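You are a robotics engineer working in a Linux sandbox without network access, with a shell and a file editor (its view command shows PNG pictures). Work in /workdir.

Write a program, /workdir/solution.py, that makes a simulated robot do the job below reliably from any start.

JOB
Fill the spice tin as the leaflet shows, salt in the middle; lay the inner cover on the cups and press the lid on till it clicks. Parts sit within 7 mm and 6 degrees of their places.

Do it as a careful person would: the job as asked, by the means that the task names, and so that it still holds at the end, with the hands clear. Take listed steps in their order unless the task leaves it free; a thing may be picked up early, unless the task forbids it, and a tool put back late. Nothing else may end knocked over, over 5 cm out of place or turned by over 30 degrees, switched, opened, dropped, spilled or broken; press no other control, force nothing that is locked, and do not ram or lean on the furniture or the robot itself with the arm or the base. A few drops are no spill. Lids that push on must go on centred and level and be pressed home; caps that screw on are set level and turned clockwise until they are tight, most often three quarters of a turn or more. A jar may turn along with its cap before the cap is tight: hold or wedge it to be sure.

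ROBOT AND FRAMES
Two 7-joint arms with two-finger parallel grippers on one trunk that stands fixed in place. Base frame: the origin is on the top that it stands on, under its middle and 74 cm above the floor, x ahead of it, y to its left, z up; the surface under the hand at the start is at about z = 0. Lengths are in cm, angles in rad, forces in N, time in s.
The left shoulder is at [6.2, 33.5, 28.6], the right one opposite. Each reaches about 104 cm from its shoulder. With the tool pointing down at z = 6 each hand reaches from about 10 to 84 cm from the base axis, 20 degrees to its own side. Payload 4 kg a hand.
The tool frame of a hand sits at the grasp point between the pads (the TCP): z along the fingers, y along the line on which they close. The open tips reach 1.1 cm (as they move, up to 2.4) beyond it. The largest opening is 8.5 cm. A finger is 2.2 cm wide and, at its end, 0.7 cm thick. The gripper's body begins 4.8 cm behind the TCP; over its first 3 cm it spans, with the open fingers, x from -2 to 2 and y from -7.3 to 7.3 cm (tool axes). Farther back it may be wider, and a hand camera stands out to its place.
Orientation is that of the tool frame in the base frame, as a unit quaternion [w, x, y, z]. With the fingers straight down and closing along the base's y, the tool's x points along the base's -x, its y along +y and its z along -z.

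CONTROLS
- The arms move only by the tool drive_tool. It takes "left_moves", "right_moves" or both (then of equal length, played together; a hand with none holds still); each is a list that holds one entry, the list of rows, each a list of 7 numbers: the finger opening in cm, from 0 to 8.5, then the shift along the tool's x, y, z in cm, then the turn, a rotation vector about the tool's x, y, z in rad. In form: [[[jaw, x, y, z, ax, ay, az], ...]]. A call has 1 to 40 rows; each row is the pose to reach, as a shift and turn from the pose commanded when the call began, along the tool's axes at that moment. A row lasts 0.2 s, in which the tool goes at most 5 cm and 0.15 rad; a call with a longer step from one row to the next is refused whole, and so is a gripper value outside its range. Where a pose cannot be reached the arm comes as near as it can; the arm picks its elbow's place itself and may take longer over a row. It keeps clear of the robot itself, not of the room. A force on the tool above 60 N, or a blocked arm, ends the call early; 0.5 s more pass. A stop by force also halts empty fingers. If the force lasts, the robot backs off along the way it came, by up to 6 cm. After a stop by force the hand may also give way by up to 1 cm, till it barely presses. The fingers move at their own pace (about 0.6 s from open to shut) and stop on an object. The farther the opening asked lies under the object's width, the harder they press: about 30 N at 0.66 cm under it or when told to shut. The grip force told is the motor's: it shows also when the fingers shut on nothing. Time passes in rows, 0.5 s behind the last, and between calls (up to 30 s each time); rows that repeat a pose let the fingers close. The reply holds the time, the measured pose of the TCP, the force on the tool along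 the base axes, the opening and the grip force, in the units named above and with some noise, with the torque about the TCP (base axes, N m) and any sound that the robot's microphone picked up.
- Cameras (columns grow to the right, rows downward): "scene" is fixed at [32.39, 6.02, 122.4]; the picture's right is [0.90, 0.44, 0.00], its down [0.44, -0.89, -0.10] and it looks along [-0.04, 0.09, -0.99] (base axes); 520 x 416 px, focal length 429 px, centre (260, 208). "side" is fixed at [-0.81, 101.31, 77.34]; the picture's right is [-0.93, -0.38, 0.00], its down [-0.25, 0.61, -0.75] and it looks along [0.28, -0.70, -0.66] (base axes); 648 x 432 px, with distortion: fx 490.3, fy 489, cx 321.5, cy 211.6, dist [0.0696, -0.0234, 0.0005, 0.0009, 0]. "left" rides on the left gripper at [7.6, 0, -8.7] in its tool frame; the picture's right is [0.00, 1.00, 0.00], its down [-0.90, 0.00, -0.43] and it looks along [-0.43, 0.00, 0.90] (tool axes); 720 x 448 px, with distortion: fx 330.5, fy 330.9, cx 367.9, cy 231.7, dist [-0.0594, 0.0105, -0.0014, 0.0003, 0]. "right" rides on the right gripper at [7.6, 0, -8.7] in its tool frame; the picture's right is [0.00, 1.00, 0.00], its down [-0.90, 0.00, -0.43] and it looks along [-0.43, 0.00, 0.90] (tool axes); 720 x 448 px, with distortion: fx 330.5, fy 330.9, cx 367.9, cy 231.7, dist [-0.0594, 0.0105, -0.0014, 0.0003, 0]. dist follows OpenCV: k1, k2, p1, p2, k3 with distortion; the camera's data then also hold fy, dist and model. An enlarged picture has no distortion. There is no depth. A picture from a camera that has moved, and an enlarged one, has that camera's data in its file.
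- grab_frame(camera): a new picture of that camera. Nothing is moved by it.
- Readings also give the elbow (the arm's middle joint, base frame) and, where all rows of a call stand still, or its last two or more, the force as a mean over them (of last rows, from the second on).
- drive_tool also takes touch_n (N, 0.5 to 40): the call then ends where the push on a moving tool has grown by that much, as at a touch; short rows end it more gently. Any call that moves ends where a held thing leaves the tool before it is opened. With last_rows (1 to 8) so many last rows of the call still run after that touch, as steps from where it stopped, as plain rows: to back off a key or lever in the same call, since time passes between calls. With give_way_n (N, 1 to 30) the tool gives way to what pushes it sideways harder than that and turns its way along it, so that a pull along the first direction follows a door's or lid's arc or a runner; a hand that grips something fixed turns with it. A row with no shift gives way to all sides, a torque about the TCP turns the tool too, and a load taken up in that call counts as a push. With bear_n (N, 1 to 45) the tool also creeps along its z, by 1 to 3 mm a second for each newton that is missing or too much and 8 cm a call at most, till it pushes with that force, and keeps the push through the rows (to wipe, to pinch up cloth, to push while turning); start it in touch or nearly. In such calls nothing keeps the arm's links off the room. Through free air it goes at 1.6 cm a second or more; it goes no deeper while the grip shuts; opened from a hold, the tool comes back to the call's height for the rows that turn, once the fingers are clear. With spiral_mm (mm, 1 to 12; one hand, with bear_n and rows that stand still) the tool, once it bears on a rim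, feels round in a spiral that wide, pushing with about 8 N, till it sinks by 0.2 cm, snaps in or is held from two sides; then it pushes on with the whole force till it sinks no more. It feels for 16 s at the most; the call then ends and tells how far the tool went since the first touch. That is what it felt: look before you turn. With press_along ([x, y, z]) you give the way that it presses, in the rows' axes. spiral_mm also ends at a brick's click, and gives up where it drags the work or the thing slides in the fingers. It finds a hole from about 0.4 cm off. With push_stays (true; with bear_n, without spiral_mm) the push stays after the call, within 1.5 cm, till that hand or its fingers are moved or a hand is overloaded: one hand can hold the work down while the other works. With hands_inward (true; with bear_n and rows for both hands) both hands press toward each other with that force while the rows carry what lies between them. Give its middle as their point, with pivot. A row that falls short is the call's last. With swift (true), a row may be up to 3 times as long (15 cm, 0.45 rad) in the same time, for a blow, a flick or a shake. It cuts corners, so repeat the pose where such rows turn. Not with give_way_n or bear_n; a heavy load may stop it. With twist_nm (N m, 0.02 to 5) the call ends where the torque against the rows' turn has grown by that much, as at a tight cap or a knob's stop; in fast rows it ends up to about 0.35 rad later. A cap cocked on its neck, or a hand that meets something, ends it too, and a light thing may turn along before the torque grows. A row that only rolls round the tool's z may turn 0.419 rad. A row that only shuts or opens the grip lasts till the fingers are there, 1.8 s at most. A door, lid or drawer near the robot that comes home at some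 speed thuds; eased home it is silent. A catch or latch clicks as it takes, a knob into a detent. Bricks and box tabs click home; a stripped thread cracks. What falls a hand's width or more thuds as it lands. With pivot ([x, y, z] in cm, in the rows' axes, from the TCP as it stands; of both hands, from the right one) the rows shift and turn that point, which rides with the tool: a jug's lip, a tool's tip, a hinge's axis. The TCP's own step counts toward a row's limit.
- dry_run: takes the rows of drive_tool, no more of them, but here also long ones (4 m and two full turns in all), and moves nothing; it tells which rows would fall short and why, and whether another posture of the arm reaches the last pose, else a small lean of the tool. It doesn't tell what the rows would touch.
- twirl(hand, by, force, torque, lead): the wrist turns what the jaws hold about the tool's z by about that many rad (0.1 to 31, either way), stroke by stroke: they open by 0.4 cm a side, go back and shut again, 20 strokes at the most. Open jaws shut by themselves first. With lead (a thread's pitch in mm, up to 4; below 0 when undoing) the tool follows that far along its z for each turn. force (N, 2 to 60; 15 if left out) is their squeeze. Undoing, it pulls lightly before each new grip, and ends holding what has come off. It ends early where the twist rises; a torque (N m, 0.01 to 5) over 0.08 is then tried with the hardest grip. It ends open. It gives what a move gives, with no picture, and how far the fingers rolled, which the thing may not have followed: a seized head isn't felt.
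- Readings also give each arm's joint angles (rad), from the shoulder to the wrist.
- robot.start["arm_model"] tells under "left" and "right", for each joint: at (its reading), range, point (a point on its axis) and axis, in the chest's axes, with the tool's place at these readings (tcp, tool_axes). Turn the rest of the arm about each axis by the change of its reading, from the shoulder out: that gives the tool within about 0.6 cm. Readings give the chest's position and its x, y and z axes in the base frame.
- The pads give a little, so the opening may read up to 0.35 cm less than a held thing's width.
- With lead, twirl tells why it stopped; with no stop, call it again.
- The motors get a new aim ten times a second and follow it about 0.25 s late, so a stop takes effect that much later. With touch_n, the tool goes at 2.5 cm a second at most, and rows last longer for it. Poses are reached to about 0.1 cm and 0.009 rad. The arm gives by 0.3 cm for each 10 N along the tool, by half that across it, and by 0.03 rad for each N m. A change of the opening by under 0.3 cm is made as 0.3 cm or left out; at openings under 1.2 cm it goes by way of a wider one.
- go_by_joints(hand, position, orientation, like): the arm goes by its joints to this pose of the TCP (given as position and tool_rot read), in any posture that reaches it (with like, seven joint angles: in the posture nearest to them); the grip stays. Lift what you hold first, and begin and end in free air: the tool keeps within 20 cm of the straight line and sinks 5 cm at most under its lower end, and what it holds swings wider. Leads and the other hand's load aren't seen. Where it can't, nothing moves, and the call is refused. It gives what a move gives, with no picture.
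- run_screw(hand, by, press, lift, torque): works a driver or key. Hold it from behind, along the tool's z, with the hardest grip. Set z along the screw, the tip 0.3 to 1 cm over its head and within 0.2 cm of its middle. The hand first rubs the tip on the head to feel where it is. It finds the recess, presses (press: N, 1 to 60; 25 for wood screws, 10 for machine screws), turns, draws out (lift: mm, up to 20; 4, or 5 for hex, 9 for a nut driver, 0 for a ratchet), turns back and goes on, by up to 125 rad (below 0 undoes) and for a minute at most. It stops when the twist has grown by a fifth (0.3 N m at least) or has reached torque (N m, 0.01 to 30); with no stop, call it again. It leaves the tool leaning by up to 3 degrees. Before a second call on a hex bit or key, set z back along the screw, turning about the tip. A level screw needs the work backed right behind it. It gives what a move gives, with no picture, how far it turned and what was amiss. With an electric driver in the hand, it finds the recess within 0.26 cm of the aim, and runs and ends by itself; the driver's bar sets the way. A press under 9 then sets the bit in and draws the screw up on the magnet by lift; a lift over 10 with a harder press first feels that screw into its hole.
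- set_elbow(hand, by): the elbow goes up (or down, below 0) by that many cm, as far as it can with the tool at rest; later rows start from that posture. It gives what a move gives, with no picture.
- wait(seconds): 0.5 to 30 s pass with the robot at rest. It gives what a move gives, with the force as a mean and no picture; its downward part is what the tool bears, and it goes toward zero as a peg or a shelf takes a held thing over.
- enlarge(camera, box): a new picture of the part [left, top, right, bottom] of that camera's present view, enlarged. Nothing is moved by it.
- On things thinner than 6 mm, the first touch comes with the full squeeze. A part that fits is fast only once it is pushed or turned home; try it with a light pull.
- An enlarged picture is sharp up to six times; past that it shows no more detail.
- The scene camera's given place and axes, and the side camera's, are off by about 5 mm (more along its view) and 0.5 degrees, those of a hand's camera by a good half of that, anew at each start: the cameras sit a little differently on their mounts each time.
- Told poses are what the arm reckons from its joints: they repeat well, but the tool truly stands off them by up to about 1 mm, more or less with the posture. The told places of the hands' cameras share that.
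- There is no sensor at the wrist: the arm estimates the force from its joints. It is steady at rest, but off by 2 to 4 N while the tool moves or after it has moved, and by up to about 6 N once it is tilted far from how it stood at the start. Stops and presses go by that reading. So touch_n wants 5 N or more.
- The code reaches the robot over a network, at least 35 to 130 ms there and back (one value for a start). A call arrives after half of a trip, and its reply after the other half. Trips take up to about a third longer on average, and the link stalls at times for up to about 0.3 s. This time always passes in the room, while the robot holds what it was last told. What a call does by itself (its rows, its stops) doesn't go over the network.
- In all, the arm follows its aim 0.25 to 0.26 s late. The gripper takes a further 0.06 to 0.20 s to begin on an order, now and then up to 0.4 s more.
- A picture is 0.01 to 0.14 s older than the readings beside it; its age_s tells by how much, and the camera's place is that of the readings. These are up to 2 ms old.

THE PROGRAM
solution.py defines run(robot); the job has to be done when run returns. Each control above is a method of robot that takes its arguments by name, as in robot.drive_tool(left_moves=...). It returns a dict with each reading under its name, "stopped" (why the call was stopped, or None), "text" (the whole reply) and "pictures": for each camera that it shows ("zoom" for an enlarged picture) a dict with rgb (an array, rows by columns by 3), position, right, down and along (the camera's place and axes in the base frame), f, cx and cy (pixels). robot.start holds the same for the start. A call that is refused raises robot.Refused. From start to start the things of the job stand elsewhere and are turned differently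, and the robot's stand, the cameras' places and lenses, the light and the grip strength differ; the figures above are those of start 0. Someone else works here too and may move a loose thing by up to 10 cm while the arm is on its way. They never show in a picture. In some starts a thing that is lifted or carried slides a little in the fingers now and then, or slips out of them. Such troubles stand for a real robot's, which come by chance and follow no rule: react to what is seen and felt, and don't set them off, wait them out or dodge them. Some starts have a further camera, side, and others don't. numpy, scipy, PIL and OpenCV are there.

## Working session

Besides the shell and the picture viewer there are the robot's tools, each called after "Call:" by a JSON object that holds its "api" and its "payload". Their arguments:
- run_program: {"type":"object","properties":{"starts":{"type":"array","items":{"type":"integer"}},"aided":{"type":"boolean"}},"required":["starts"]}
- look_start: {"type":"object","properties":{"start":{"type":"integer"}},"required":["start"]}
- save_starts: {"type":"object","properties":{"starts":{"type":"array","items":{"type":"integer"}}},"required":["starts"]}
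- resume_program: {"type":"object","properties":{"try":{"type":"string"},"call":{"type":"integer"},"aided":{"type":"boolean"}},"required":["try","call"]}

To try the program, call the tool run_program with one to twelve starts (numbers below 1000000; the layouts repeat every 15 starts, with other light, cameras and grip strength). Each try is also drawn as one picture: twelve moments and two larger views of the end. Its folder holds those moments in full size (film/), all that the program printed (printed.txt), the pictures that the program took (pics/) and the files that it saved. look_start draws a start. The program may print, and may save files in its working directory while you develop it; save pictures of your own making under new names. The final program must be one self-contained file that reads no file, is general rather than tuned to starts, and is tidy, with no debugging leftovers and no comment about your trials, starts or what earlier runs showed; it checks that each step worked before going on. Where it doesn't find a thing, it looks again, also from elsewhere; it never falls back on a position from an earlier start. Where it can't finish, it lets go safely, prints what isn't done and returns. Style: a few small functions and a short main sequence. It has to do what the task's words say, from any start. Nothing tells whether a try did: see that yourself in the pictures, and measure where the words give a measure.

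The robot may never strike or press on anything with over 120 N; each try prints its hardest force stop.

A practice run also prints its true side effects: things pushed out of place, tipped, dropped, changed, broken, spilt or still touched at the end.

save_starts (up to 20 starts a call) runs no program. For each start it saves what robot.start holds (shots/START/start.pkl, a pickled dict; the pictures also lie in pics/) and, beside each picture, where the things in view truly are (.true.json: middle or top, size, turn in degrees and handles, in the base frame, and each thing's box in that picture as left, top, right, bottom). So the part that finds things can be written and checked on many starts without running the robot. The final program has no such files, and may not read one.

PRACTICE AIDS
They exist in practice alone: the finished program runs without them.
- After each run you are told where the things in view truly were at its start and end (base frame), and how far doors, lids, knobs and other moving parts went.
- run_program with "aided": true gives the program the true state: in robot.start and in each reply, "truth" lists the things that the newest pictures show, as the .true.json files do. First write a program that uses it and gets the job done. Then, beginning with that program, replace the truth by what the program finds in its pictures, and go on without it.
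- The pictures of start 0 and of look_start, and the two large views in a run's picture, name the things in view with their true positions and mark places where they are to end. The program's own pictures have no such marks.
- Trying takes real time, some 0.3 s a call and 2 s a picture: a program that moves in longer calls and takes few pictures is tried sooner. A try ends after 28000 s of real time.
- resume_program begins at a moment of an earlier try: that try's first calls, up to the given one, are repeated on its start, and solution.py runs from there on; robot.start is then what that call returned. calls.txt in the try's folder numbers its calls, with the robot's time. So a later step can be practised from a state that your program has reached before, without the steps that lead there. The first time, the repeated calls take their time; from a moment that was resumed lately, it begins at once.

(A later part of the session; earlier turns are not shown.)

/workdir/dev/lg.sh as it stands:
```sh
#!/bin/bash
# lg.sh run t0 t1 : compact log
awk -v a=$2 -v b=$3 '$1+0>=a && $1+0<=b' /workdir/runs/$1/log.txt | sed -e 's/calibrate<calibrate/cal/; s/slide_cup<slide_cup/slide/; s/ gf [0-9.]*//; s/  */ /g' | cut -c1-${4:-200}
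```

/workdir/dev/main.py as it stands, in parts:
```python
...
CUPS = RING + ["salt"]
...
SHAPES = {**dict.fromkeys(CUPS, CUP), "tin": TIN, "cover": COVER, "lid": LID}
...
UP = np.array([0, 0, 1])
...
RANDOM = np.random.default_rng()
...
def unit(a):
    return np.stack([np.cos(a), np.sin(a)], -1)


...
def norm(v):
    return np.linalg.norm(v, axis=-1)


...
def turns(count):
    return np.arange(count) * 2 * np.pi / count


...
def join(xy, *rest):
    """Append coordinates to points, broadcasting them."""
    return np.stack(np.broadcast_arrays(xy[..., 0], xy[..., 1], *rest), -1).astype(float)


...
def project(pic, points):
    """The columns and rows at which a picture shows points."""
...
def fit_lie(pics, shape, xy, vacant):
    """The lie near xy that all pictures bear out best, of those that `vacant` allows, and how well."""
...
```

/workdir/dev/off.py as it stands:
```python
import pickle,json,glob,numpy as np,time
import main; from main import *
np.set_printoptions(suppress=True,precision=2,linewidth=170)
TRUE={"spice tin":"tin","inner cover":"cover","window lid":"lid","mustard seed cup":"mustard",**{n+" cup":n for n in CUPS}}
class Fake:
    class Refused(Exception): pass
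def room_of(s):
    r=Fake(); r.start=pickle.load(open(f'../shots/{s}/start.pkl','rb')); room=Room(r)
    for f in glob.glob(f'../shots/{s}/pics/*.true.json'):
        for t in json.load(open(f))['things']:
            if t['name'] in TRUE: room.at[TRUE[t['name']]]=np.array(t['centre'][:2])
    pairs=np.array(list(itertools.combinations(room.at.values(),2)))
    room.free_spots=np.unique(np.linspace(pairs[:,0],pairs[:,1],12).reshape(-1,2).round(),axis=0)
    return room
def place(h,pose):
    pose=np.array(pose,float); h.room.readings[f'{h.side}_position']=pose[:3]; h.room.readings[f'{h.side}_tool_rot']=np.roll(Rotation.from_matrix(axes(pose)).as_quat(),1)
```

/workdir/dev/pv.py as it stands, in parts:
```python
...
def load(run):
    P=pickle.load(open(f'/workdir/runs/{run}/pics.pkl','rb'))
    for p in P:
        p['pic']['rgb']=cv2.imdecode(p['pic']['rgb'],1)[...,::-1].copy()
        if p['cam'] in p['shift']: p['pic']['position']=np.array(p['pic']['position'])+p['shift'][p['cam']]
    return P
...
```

```bash
cd /workdir/dev; ./lg.sh 027_start48 1330 1440 200 | grep -v -E "pick_up|park" | head -40
```

```text
1332.5 #704 search_at<find left [27.52 17.23 17.03 -2.62 -0. ] w 8.51 F [ 0.5 -0.7 0.5] q [ 0.7 0.1 0.1 2.3 -0. 0.8 2. ] el 0 
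1332.5 #705 pic 193 left search_at<find
1332.5 FIT search_at<find cover [30.93 19.49] dr -0.28 q 0.30 moved 0.91 err [ 2.83 -39.61]
1332.5 LIE cover [30.99 19.67 4.84 0.01 -0.02 1. ] tilt 1 match 0.69 true [28.1, 59.1, 1.0] tilt 0
1341.0 #707 search_at<find left [32.47 17.05 17.01 -1.05 -0. ] w 8.51 F [ 0.1 0. -0.3] q [ 0.8 0.2 0.3 2.1 -0.1 0.8 0.6] el -2 
1341.0 #708 pic 194 left search_at<find
1345.3 #710 search_at<find left [30.92 19.73 16.99 0.53 -0.01] w 8.51 F [-0.5 -0.3 1.6] q [ 1. 0.1 0.6 2.2 -0.1 0.8 -0.9] el -3 
1349.3 #711 search_at<find left [29.49 22.29 16.97 2.09 0. ] w 8.51 F [-0.8 0.5 1.9] q [ 1.2 0.1 0.9 2.3 -0.1 0.8 -2.4] el -3 
1349.3 #712 pic 195 left search_at<find
1349.3 FIT search_at<find cover [31.31 19.49] dr -0.20 q 0.35 moved 0.37 err [ 3.21 -39.61]
1349.3 FIT search_at<find cover [31.04 19.97] dr -0.20 q 0.40 moved 0.29 err [ 2.94 -39.13]
1349.3 FIT search_at<find cover [30.93 19.5 ] dr -0.27 q 0.33 moved 0.18 err [ 2.83 -39.6 ]
1349.3 FIT search_at<find cover [31.41 19.11] dr -0.32 q 0.34 moved 0.71 err [ 3.31 -39.99]
1349.3 FIT search_at<find cover [31.04 19.92] dr -0.19 q 0.26 moved 0.25 err [ 2.94 -39.18]
1349.3 LIE cover [31.07 19.7 4.36 0.02 -0. 1. ] tilt 1 match 0.62 true [28.1, 59.1, 1.0] tilt 0
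1349.3 #713 pic 196 scene find
1358.9 #715 search_at<find left [45.34 24.07 16.99 2.09 -0. ] w 8.51 F [-0.2 0.3 0.4] q [ 0.8 0.5 0.8 1.9 -0.4 1. -1.9] el -10 
1358.9 #716 pic 197 left search_at<find
1358.9 FIT search_at<find cover [47.92 19.16] dr 0.25 q 0.15 moved 0.55 err [ 19.82 -39.94]
1364.4 #718 search_at<find left [45.49 19.73 17.05 0. -0. ] w 8.51 F [-0.2 0.2 1.8] q [ 0.5 0.4 0.3 1.8 -0.1 0.9 -0.2] el -3 
1369.2 #719 search_at<find left [45.32 15.39 16.94 -2.1 -0. ] w 8.51 F [0.2 1.2 1. ] q [ 0.2 0.5 -0.3 1.8 0.1 0.9 1.5] el 4 
1369.2 #720 pic 198 left search_at<find
1369.2 FIT search_at<find cover [47.07 20.71] dr -0.32 q 0.12 moved 1.26 err [ 18.97 -38.39]
1374.8 #722 search_at<find left [52.77 19.65 17.08 0. 0. ] w 8.51 F [-0.2 0.5 0.4] q [ 0.4 0.6 0.3 1.6 -0.2 1. -0.1] el -3 
1374.8 #723 pic 199 left search_at<find
1374.8 FIT search_at<find cover [48.93 20.24] dr 0.22 q 0.17 moved 1.24 err [ 20.83 -38.86]
1374.8 LIE cover [32.99 19.57 3.7 0.39 0. 0.92] tilt 23 match 0.45 true [28.1, 59.1, 1.0] tilt 0
1381.0 #725 search_at<find left [35.96 19.51 16.95 0. -0.01] w 8.51 F [-0.7 0.2 0.4] q [ 0.6 0.2 0.3 2.1 -0.1 0.8 -0.3] el -2 
1381.0 #726 pic 200 left search_at<find
1385.5 #728 search_at<find left [32.99 19.53 16.88 -1.57 -0. ] w 8.51 F [-0.9 0.3 1.6] q [ 0.5 0.2 0. 2.2 -0. 0.8 1.1] el 1 
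1389.4 #729 search_at<find left [29.95 19.5 17.07 -3.14 -0. ] w 8.51 F [-0.3 -0.1 -0.2] q [ 0.3 0.1 -0.3 2.2 0.1 0.8 2.6] el 2 
1389.4 #730 pic 201 left search_at<find
1389.4 LIE cover [31.54 19.82 6.32 -0.12 -0.02 0.99] tilt 7 match 0.57 true [28.1, 59.1, 1.0] tilt 0
1389.4 #731 pic 202 scene find
1398.8 #733 search_at<find left [22.58 17.93 16.98 2.88 0. ] w 8.51 F [ 0.4 -0.3 1.3] q [ 0.4 0. -0.4 2.4 0. 0.8 2.7] el 1 
1398.8 #734 pic 203 left search_at<find
1398.8 FIT search_at<find cover [16.73 19.92] dr -0.38 q 0.08 moved 0.93 err [-11.37 -39.18]
1414.6 #739 search_at<find right [18.29 15.39 17.02 -1.05 0. ] w 8.51 F [ 0.8 -2.1 -0.4] q [ 1.4 0.6 0.2 1.5 -0.1 1. -2.3] el 2 
1414.6 #740 pic 204 right search_at<find
1414.6 FIT search_at<find cover [14.95 20.37] dr 0.23 q 0.08 moved 1.11 err [-13.15 -38.73]
```

```bash
cd /workdir/dev; ./lg.sh 027_start48 1195 1331 170 | grep -E "cover|PLACED|TROUBLE|pic" | head -40
```

```text
1196.1 #625 pick_up left [31.98 40.98 8.78 0.26 0. ] w 7.52 F [-1.4 -0.1 1. ] q [-0. 0.3 0.3 2.4 -0.3 0.5 0.3] el -3 
1196.1 #626 pic 170 left pick_up
1196.1 FIT pick_up salt [32.03 40.99] dr 0.00 q 1.00 moved 0.10 err [-0.07 -0.11]
1198.5 #627 pick_up left [32.06 41.04 5.35 0.26 0. ] w 7.52 F [-1.3 -0.3 1.6] q [-0.1 0.5 0.2 2.4 -0.4 0.3 0.4] el -3 
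1200.0 #628 pick_up left [32.06 41.03 5.35 0.26 0. ] w 5.6 F [-1.3 -0.6 2. ] q [-0.1 0.5 0.2 2.4 -0.4 0.3 0.4] el -3 
1200.0 #629 pic 171 left pick_up
1200.0 FIT pick_up salt [32.03 40.91] dr 0.01 q 0.81 moved 0.07 err [-0.07 -0.09]
1202.2 #630 pick_up left [32.08 40.95 14.51 0.26 -0. ] w 5.6 F [-1.9 0.5 -0.9] q [ 0.1 0.2 0.4 2.3 -0.1 0.7 0.2] el -2 
1202.2 #631 pic 172 left pick_up
1202.2 FIT pick_up salt [32.07 40.83] dr 0.01 q 0.72 moved 0.06 err [-0.03 -0.17]
1207.3 #635 pic 173 left set_into_tin
1207.3 #636 pic 174 scene set_into_tin
1208.8 TROUBLE set_into_tin the salt is not in the fingers
1208.8 #638 pic 175 scene find
1211.9 #641 pic 176 left search_at<find
1217.4 #644 pic 177 left search_at<find
1227.7 #648 pic 178 left search_at<find
1240.3 #652 pic 179 left search_at<find
1247.9 #656 pic 180 left search_at<find
1278.2 #668 pic 181 scene find
1278.2 FIT find cover [32.38 19.54] dr 0.06 q 0.40 moved 0.58 err [ 4.28 -39.56]
1281.3 #671 pic 182 left search_at<find
1285.0 #674 pic 183 left inspect
1285.0 FIT inspect cover [32.09 20.18] dr -0.19 q 0.32 moved 0.57 err [ 3.99 -38.92]
1288.3 #676 pick_up left [32.92 38.86 14.42 0.26 -0. ] w 7.52 F [-0.1 -0.6 0.5] q [ 0.2 0.2 0.6 2.3 -0.2 0.7 0.2] el -3 
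1288.3 #677 pic 184 left pick_up
1288.3 FIT pick_up salt [32.9 38.82] dr 0.01 q 0.87 moved 0.20 err [-0.1 -0.08]
1291.7 #678 pick_up left [32.89 38.78 8.76 0.26 0. ] w 7.52 F [-1.4 0.9 0.7] q [ 0.1 0.4 0.4 2.4 -0.3 0.5 0.3] el -5 
1291.7 #679 pic 185 left pick_up
1291.7 FIT pick_up salt [32.9 38.75] dr 0.00 q 1.00 moved 0.12 err [-0.1 -0.15]
1294.1 #680 pick_up left [32.89 38.73 5.3 0.26 0. ] w 7.52 F [-1.4 1.1 1.9] q [ 0. 0.5 0.3 2.4 -0.4 0.3 0.4] el -4 
1295.7 #681 pick_up left [32.89 38.76 5.36 0.26 -0. ] w 5.6 F [-1.1 0.9 2.9] q [ 0. 0.5 0.3 2.4 -0.4 0.3 0.4] el -4 
1295.7 #682 pic 186 left pick_up
1295.7 FIT pick_up salt [32.92 38.66] dr 0.02 q 0.76 moved 0.09 err [-0.08 -0.14]
1297.9 #683 pick_up left [32.97 38.79 14.54 0.26 -0. ] w 5.6 F [ 0. -1. -0.4] q [ 0.2 0.2 0.5 2.3 -0.2 0.7 0.1] el -3 
1297.9 #684 pic 187 left pick_up
1297.9 FIT pick_up salt [33.04 38.68] dr -0.01 q 0.76 moved 0.05 err [-0.06 -0.12]
1300.9 #687 pic 188 left set_into_tin
1312.9 #694 pic 189 left inspect
1312.9 FIT inspect cover [32.11 20.16] dr -0.20 q 0.23 moved 0.55 err [ 4.01 -38.94]
```

```bash
cd /workdir/dev; cat > lies.py <<'E'
import re,sys
from off import *; from pv import load
cases=[]
for run in sys.argv[1:]:
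    P=load(run); last=None; first=None; seen=set(); prev=None
    for l in open(f'../runs/{run}/log.txt'):
        m=re.search(r'#\d+ pic (\d+) (\w+)',l)
        if m:
            last=int(m[1])
            if m[2]=='scene': first=last+1
        m=re.search(r'LIE (\w+) \[([^\]]*)\] tilt \d+ match ([\d.]+) true \[([^\]]*)\] tilt (\d+)',l)
        if m:
            lie=np.array(m[2].split(),float); true=np.array(m[4].split(','),float); good=norm(lie[:2]-true[:2])<1.2
            n=last-first+1
            key=(m[1],tuple((lie[:3]//3)),round(abs(lie[3])*2),n)
            if key in seen or (not good and float(m[3])<0.42) or n not in (3,5): continue
            seen.add(key)
            T=P[last]['truth']
            if m[1] in CUPS and norm(lie[:2]-T['tin']['centre'][:2])>12 and good and RANDOM.random()<0.7: continue
            cases.append(dict(run=run,name=m[1],lie=lie,match=float(m[3]),good=good,true=true,pics=[p['pic'] for p in P[first:last+1]],truth=T))
pickle.dump(cases,open('lies.pkl','wb')); print(len(cases), sum(c['good'] for c in cases))
E
python3 lies.py 026_start46 026_start48 026_start49 026_start51 027_start48 027_start49 027_start51 027_start65
cat > t8.py <<'E'
import sys
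from off import *
from multiprocessing import Pool
C=pickle.load(open('lies.pkl','rb')); ef=main.edge_field
def one(k):
    c=C[k]; name=c['name']; T=c['truth']; rims=[]; out=[]
    tin=np.array(T['tin']['centre'][:2])
    for n,t in T.items():
        if n!=name and t['tilt']<5:
            s=SHAPES[n]; rims.append(join(np.array(t['centre'][:2])+s.edge_radius*unit(turns(48)),t['foot_top_z'][0]+s.edge_z))
    def vac(m):
        free=np.ones(len(m),bool)
        for n,t in T.items():
            if n!=name and (n in CUPS)==(name in CUPS):
                free&=norm(m+SHAPES[name].edge_z/2*UP-np.r_[t['centre'][:2],t['foot_top_z'][0]+SHAPES[n].edge_z])>(4.5 if name in CUPS else 0.9)
        return free
    for th in (0,7,11):
        def field(pic):
            f=ef(pic)
            for r in rims if th else []: cv2.polylines(f,[np.int32(np.column_stack(project(pic,r)))],True,(0,0),th)
            return f
        main.edge_field=field
        lie,m=fit_lie(c['pics'],SHAPES[name],c['lie'][:2],vac); out.append(f"{m:.2f}{'+' if norm(lie[:2]-c['true'][:2])<1.2 else '-'}")
    return (name not in CUPS,c['good'],f"{k} {c['run']} {name} n{len(c['pics'])} r {norm(c['lie'][:2]-tin):.0f} z {c['lie'][2]:.0f} was {c['match']} {' '.join(out)}")
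cv2.setNumThreads(1)
with Pool(4) as p:
    for r in sorted(p.map(one,range(len(C))),key=lambda r:r[:2]): print(r[2])
E
nproc; time OMP_NUM_THREADS=1 python3 t8.py
```

```text
100 77
2
Still running in the background as job /tmp/bash_jobs.1000/7dcc480282b6 (pid 6721)./workdir/dev/t8.py:20: RuntimeWarning: invalid value encountered in cast
  for r in rims if th else []: cv2.polylines(f,[np.int32(np.column_stack(project(pic,r)))],True,(0,0),th)
/workdir/dev/t8.py:20: RuntimeWarning: invalid value encountered in cast
  for r in rims if th else []: cv2.polylines(f,[np.int32(np.column_stack(project(pic,r)))],True,(0,0),th)
```

```bash
cat /tmp/bash_jobs.1000/7dcc480282b6/stdout | sed 's/_start/_/' ; tail -4 /tmp/bash_jobs.1000/7dcc480282b6/stderr
```

```text
100 77
2
13 026_49 chilli n3 r 18 z 7 was 0.44 0.51- 0.51- 0.51+
14 026_49 chilli n3 r 32 z 11 was 0.48 0.70- 0.70- 0.71-
15 026_49 chilli n5 r 32 z 12 was 0.47 0.48- 0.47- 0.45-
33 026_51 fennel n3 r 6 z 9 was 0.59 0.61- 0.48- 0.45-
34 026_51 fennel n5 r 6 z 7 was 0.52 0.53- 0.36- 0.34-
36 026_51 fennel n3 r 25 z 4 was 0.43 0.44- 0.44- 0.44-
39 026_51 fennel n3 r 6 z 8 was 0.5 0.59- 0.49- 0.50-
40 026_51 fennel n5 r 4 z 3 was 0.48 0.49- 0.39+ 0.37+
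41 026_51 fennel n3 r 32 z 4 was 0.42 0.34- 0.32- 0.31-
42 026_51 fennel n3 r 34 z 9 was 0.43 0.43- 0.44- 0.45-
43 026_51 fennel n3 r 44 z 7 was 0.43 0.43- 0.43- 0.44-
44 026_51 fennel n3 r 43 z 7 was 0.79 0.70- 0.79- 0.80-
45 026_51 fennel n5 r 52 z 6 was 0.45 0.44- 0.45- 0.45-
46 026_51 fennel n3 r 58 z 7 was 0.62 0.61- 0.62- 0.62-
0 026_46 chilli n3 r 5 z 7 was 0.7 0.67+ 0.58+ 0.51+
1 026_46 chilli n5 r 5 z 7 was 0.68 0.64+ 0.57+ 0.48+
2 026_46 turmeric n3 r 4 z 3 was 0.69 0.69+ 0.63+ 0.64+
3 026_46 turmeric n5 r 4 z 3 was 0.63 0.62+ 0.60+ 0.60+
4 026_46 turmeric n5 r 18 z 3 was 0.68 0.68+ 0.67+ 0.68+
5 026_46 turmeric n3 r 19 z 3 was 0.67 0.67+ 0.67+ 0.67+
6 026_48 coriander n3 r 5 z 3 was 0.65 0.64+ 0.62+ 0.62+
7 026_48 coriander n5 r 5 z 3 was 0.6 0.60+ 0.58+ 0.58+
8 026_48 chilli n3 r 6 z 3 was 0.56 0.55+ 0.53+ 0.52+
9 026_48 chilli n5 r 6 z 3 was 0.53 0.53+ 0.50+ 0.50+
10 026_48 cumin n3 r 5 z 3 was 0.57 0.57+ 0.55+ 0.55+
11 026_48 cumin n5 r 5 z 3 was 0.56 0.56+ 0.54+ 0.53+
12 026_48 cumin n3 r 5 z 3 was 0.56 0.57+ 0.57+ 0.56+
16 026_51 chilli n3 r 9 z 10 was 0.65 0.65+ 0.61+ 0.59+
17 026_51 chilli n5 r 9 z 10 was 0.65 0.65+ 0.61+ 0.59+
18 026_51 cumin n3 r 9 z 10 was 0.72 0.72+ 0.65+ 0.61+
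19 026_51 cumin n5 r 9 z 10 was 0.72 0.71+ 0.65+ 0.62+
20 026_51 fennel n3 r 6 z 3 was 0.51 0.50+ 0.50+ 0.48+
21 026_51 fennel n5 r 6 z 3 was 0.48 0.48+ 0.46+ 0.46+
22 026_51 fennel n3 r 6 z 3 was 0.68 0.68+ 0.62+ 0.62+
23 026_51 fennel n5 r 6 z 3 was 0.65 0.65+ 0.60+ 0.57+
24 026_51 fennel n3 r 6 z 3 was 0.6 0.60+ 0.55+ 0.54+
25 026_51 fennel n5 r 6 z 3 was 0.58 0.57+ 0.55+ 0.54+
26 026_51 fennel n3 r 6 z 3 was 0.65 0.64+ 0.63+ 0.64+
27 026_51 fennel n5 r 6 z 3 was 0.63 0.62+ 0.61+ 0.61+
28 026_51 fennel n3 r 6 z 3 was 0.65 0.65+ 0.64+ 0.63+
29 026_51 fennel n3 r 5 z 3 was 0.59 0.58+ 0.58+ 0.58+
30 026_51 fennel n5 r 5 z 3 was 0.61 0.61+ 0.59+ 0.58+
31 026_51 fennel n3 r 6 z 3 was 0.53 0.54+ 0.51+ 0.50+
32 026_51 fennel n5 r 5 z 3 was 0.45 0.45+ 0.45+ 0.42+
35 026_51 fennel n3 r 6 z 3 was 0.44 0.43+ 0.43+ 0.42+
37 026_51 fennel n3 r 5 z 3 was 0.45 0.47+ 0.41+ 0.40+
38 026_51 fennel n5 r 6 z 3 was 0.44 0.44+ 0.42+ 0.40+
47 027_48 coriander n3 r 5 z 4 was 0.72 0.71+ 0.69+ 0.68+
48 027_48 coriander n5 r 5 z 4 was 0.67 0.67+ 0.66+ 0.66+
49 027_48 chilli n3 r 5 z 3 was 0.61 0.60+ 0.59+ 0.59+
50 027_48 chilli n5 r 5 z 3 was 0.57 0.56+ 0.56+ 0.55+
51 027_48 chilli n3 r 5 z 3 was 0.61 0.61+ 0.59+ 0.58+
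52 027_48 chilli n3 r 18 z 3 was 0.66 0.65+ 0.65+ 0.65+
53 027_48 chilli n5 r 18 z 3 was 0.68 0.68+ 0.67+ 0.67+
54 027_48 turmeric n3 r 3 z 3 was 0.61 0.62+ 0.62+ 0.61+
55 027_48 turmeric n5 r 3 z 3 was 0.61 0.61+ 0.61+ 0.61+
56 027_48 mustard n3 r 9 z 10 was 0.72 0.72+ 0.67+ 0.66+
57 027_48 mustard n5 r 9 z 10 was 0.7 0.71+ 0.66+ 0.62+
58 027_48 salt n3 r 6 z 7 was 0.7 0.70+ 0.61+ 0.57+
59 027_48 salt n5 r 6 z 7 was 0.69 0.69+ 0.54+ 0.47+
67 027_49 coriander n3 r 4 z 3 was 0.58 0.58+ 0.56+ 0.55+
68 027_49 coriander n5 r 4 z 3 was 0.55 0.55+ 0.54+ 0.54+
69 027_49 coriander n3 r 18 z 3 was 0.7 0.69+ 0.70+ 0.69+
70 027_49 chilli n3 r 5 z 3 was 0.67 0.67+ 0.66+ 0.66+
71 027_49 chilli n5 r 5 z 3 was 0.61 0.61+ 0.61+ 0.61+
72 027_49 chilli n3 r 5 z 3 was 0.59 0.59+ 0.60+ 0.59+
73 027_49 chilli n5 r 5 z 3 was 0.57 0.57+ 0.59+ 0.57+
74 027_51 coriander n3 r 14 z 3 was 0.53 0.53+ 0.54+ 0.53+
75 027_51 chilli n3 r 9 z 10 was 0.68 0.67+ 0.63+ 0.61+
76 027_51 chilli n5 r 9 z 10 was 0.68 0.68+ 0.64+ 0.61+
77 027_51 cumin n3 r 5 z 3 was 0.59 0.59+ 0.58+ 0.58+
78 027_51 cumin n5 r 5 z 3 was 0.58 0.59+ 0.58+ 0.57+
79 027_51 fennel n3 r 5 z 3 was 0.5 0.50+ 0.47+ 0.47+
80 027_51 fennel n5 r 5 z 3 was 0.47 0.46+ 0.46+ 0.44+
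81 027_51 fennel n3 r 18 z 3 was 0.66 0.65+ 0.65+ 0.66+
82 027_51 mustard n3 r 5 z 7 was 0.73 0.73+ 0.51+ 0.44+
83 027_51 mustard n5 r 5 z 7 was 0.66 0.66+ 0.45+ 0.37+
88 027_65 coriander n3 r 5 z 4 was 0.73 0.73+ 0.68+ 0.66+
89 027_65 coriander n5 r 5 z 4 was 0.69 0.68+ 0.66+ 0.65+
90 027_65 chilli n5 r 13 z 3 was 0.57 0.57+ 0.58+ 0.58+
91 027_65 turmeric n3 r 2 z 3 was 0.61 0.61+ 0.61+ 0.63+
92 027_65 turmeric n5 r 2 z 3 was 0.61 0.60+ 0.61+ 0.60+
93 027_65 turmeric n5 r 27 z 3 was 0.7 0.70+ 0.70+ 0.70+
60 027_48 cover n3 r 0 z 5 was 0.69 0.69- 0.40- 0.38-
61 027_48 cover n5 r 0 z 4 was 0.62 0.62- 0.33- 0.34-
62 027_48 cover n3 r 2 z 4 was 0.45 0.64- 0.46- 0.44-
63 027_48 cover n5 r 0 z 6 was 0.57 0.58- 0.39- 0.38-
64 027_48 cover n3 r 0 z 6 was 0.67 0.72- 0.45- 0.41-
86 027_51 lid n3 r 0 z 3 was 0.43 0.44- 0.30- 0.28-
87 027_51 lid n5 r 1 z 3 was 0.43 0.45+ 0.37+ 0.34+
96 027_65 lid n3 r 1 z 3 was 0.63 0.64- 0.44+ 0.44+
97 027_65 lid n5 r 1 z 3 was 0.61 0.61- 0.43+ 0.42+
65 027_48 lid n3 r 2 z 8 was 0.66 0.66+ 0.55+ 0.52+
66 027_48 lid n5 r 2 z 8 was 0.68 0.67+ 0.59+ 0.54+
84 027_51 lid n3 r 6 z 8 was 0.63 0.64+ 0.54+ 0.51+
85 027_51 lid n5 r 6 z 8 was 0.64 0.64+ 0.53+ 0.51+
94 027_65 cover n3 r 7 z 8 was 0.85 0.85+ 0.75+ 0.68+
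95 027_65 cover n5 r 7 z 8 was 0.83 0.84+ 0.74+ 0.68+
98 027_65 lid n3 r 13 z 5 was 0.46 0.46+ 0.41+ 0.40+
99 027_65 lid n5 r 13 z 5 was 0.5 0.53+ 0.47+ 0.45+

real	17m58.600s
user	24m15.137s
sys	10m33.259s
```

```bash
cd /workdir/dev; ./lg.sh 027_start49 310 430 230 | grep -E "rescue|RESCUE|HOLD" | head -24; grep -E "#99 |#120 " ../runs/027_start49/log.txt | cut -c150-400; sed -n '99,100p' ../runs/027_start49/calls.txt | cut -c1-300
```

```text
 316.2 RESCUE coriander [31.3 1.87 2.73 -0.47 0.88 0.04] [-0.47 0.88 0.04] true [31.5, 1.8, 2.9] tilt 90
 329.9 #140 rescue<rescue right [31.29 1.9 14.54 0.49 0.01] w 6.92 F [ 2. -0.8 -1.5] q [ 1. 0.5 0.1 1.8 -0. 0.9 -0.4] el 0 
 334.4 #141 rescue<rescue right [31.29 1.85 5.32 0.48 -0. ] w 6.92 F [ 0.8 -0.4 -0.2] q [ 1. 0.6 0.1 1.9 -0.1 0.6 -0.4] el 0 
 334.4 HOLD coriander [31.29 1.85 5.32 0.48 -0. ] hold [4.5 4.05 0. ]
 336.0 #142 rescue<rescue right [31.3 1.83 5.33 0.48 -0.01] w 4.48 F [ 0.8 -0.4 0.4] q [ 1. 0.6 0.1 1.9 -0.1 0.6 -0.4] el 0 
 338.7 #143 rescue<rescue right [31.35 1.9 17.37 0.48 -0.01] w 4.48 F [ 2. -0.5 -1. ] q [ 1. 0.4 0.1 1.8 -0. 0.9 -0.4] el 0 
 341.5 #145 set_down<rescue<rescue right [29.02 2.9 14.45 1.05 -0. ] w 4.48 F [ 0.9 -1.2 0.2] q [ 1. 0.5 -0.1 1.8 0. 0.8 0. ] el -1 
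 343.5 #146 set_down<rescue<rescue right [28.97 3.03 7.9 1.05 -0. ] w 4.48 F [ 1.1 -0.6 -0.1] q [ 1. 0.6 -0.1 1.9 0.1 0.7 -0. ] el -1 
 347.0 #147 set_down<rescue<rescue right [28.97 3.02 5.35 1.05 0. ] w 4.48 F [2.3 0.3 0.6] q [ 1. 0.6 -0.1 1.9 0.1 0.6 0. ] el -2 ['stopped in row 14 (right hand): the force on the tool changed by as much as was asked; the command
 348.6 #148 let_go<set_down<rescue<rescue right [28.98 3.02 5.35 1.05 0. ] w 5.08 F [2.4 0.4 0.2] q [ 1. 0.6 -0.1 1.9 0.1 0.6 0. ] el -2 
 350.9 #149 let_go<set_down<rescue<rescue right [28.94 2.99 14.48 1.05 0. ] w 5.08 F [ 1.2 0.4 -0.8] q [ 0.9 0.5 -0.1 1.8 0. 0.9 0. ] el -2 
 388.0 RESCUE coriander [29.01 3.09 2.62 0.87 -0.5 0.03] [-0.87 0.5 -0.03] true [29.1, 3.2, 2.8] tilt 90
 399.2 #169 rescue<rescue right [27.36 3.81 14.43 2.87 0.49] w 6.92 F [ 0.7 -0.9 0.3] q [ 1.2 0.5 -0.3 1.9 0.8 1. 0.9] el -6 
 404.2 #170 rescue<rescue right [27.35 3.75 3.84 2.89 0.5 ] w 6.92 F [1. 0.4 0.8] q [ 1.2 0.8 -0.2 2. 1. 0.8 0.6] el -5 
 404.2 HOLD coriander [27.35 3.75 3.84 2.89 0.5 ] hold [ 5.7 3.4 -1.1]
 405.7 #171 rescue<rescue right [27.33 3.75 3.86 2.89 0.5 ] w 5.68 F [ 1.2 -0.3 0.9] q [ 1.2 0.8 -0.2 2. 1. 0.8 0.6] el -5 
 408.3 #172 rescue<rescue right [27.37 3.72 17.38 2.89 0.5 ] w 5.68 F [ 1.1 -0.1 -0.8] q [ 1.1 0.5 -0.4 1.9 0.8 1.1 0.9] el -6 
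 413.2 #174 set_down<rescue<rescue right [27.03 3.42 14.46 2.61 -1.1 ] w 5.68 F [ 0.1 -3.1 -1.7] q [-0. 1.1 -0.9 1.6 -0.3 1.1 2.1] el -18 
 415.3 #175 set_down<rescue<rescue right [27.12 3.37 6.53 2.63 -1.09] w 5.68 F [-1.2 -2.4 -1.9] q [ 0. 1.3 -0.8 1.6 -0.2 1. 2.2] el -18 
 418.5 #176 set_down<rescue<rescue right [27.08 3.33 4.44 2.63 -1.1 ] w 5.6 F [-0.3 -2.1 -1.3] q [ 0. 1.3 -0.8 1.6 -0.2 1. 2.2] el -18 ['stopped in row 13 (right hand): the force on the tool changed by as much as was asked; the co
 420.0 #177 set_down<rescue<rescue right [27.09 3.32 4.43 2.63 -1.1 ] w 5.6 F [-0.4 -3.1 -1.5] q [ 0. 1.3 -0.8 1.6 -0.2 1. 2.2] el -18 ['stopped in row 4 (right hand): the force on the tool changed by as much as was asked; the com
 421.5 #178 let_go<set_down<rescue<rescue right [27.09 3.32 4.44 2.61 -1.1 ] w 6.24 F [ 0.4 -2.3 -2.7] q [ 0. 1.3 -0.8 1.6 -0.2 1. 2.2] el -18 
 423.9 #179 let_go<set_down<rescue<rescue right [27.02 3.29 14.51 2.62 -1.1 ] w 6.24 F [ 1.1 -2.2 -2.4] q [-0. 1.1 -0.9 1.6 -0.3 1.1 2.1] el -18 
d in row 11 (right hand): the force on the tool changed by as much as was asked; the commanded pose now ']
ed in row 11 (right hand): the force on the tool changed by as much as was asked; the commanded pose now ']
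99 228.0 s drive_tool
100 230.4 s drive_tool
```

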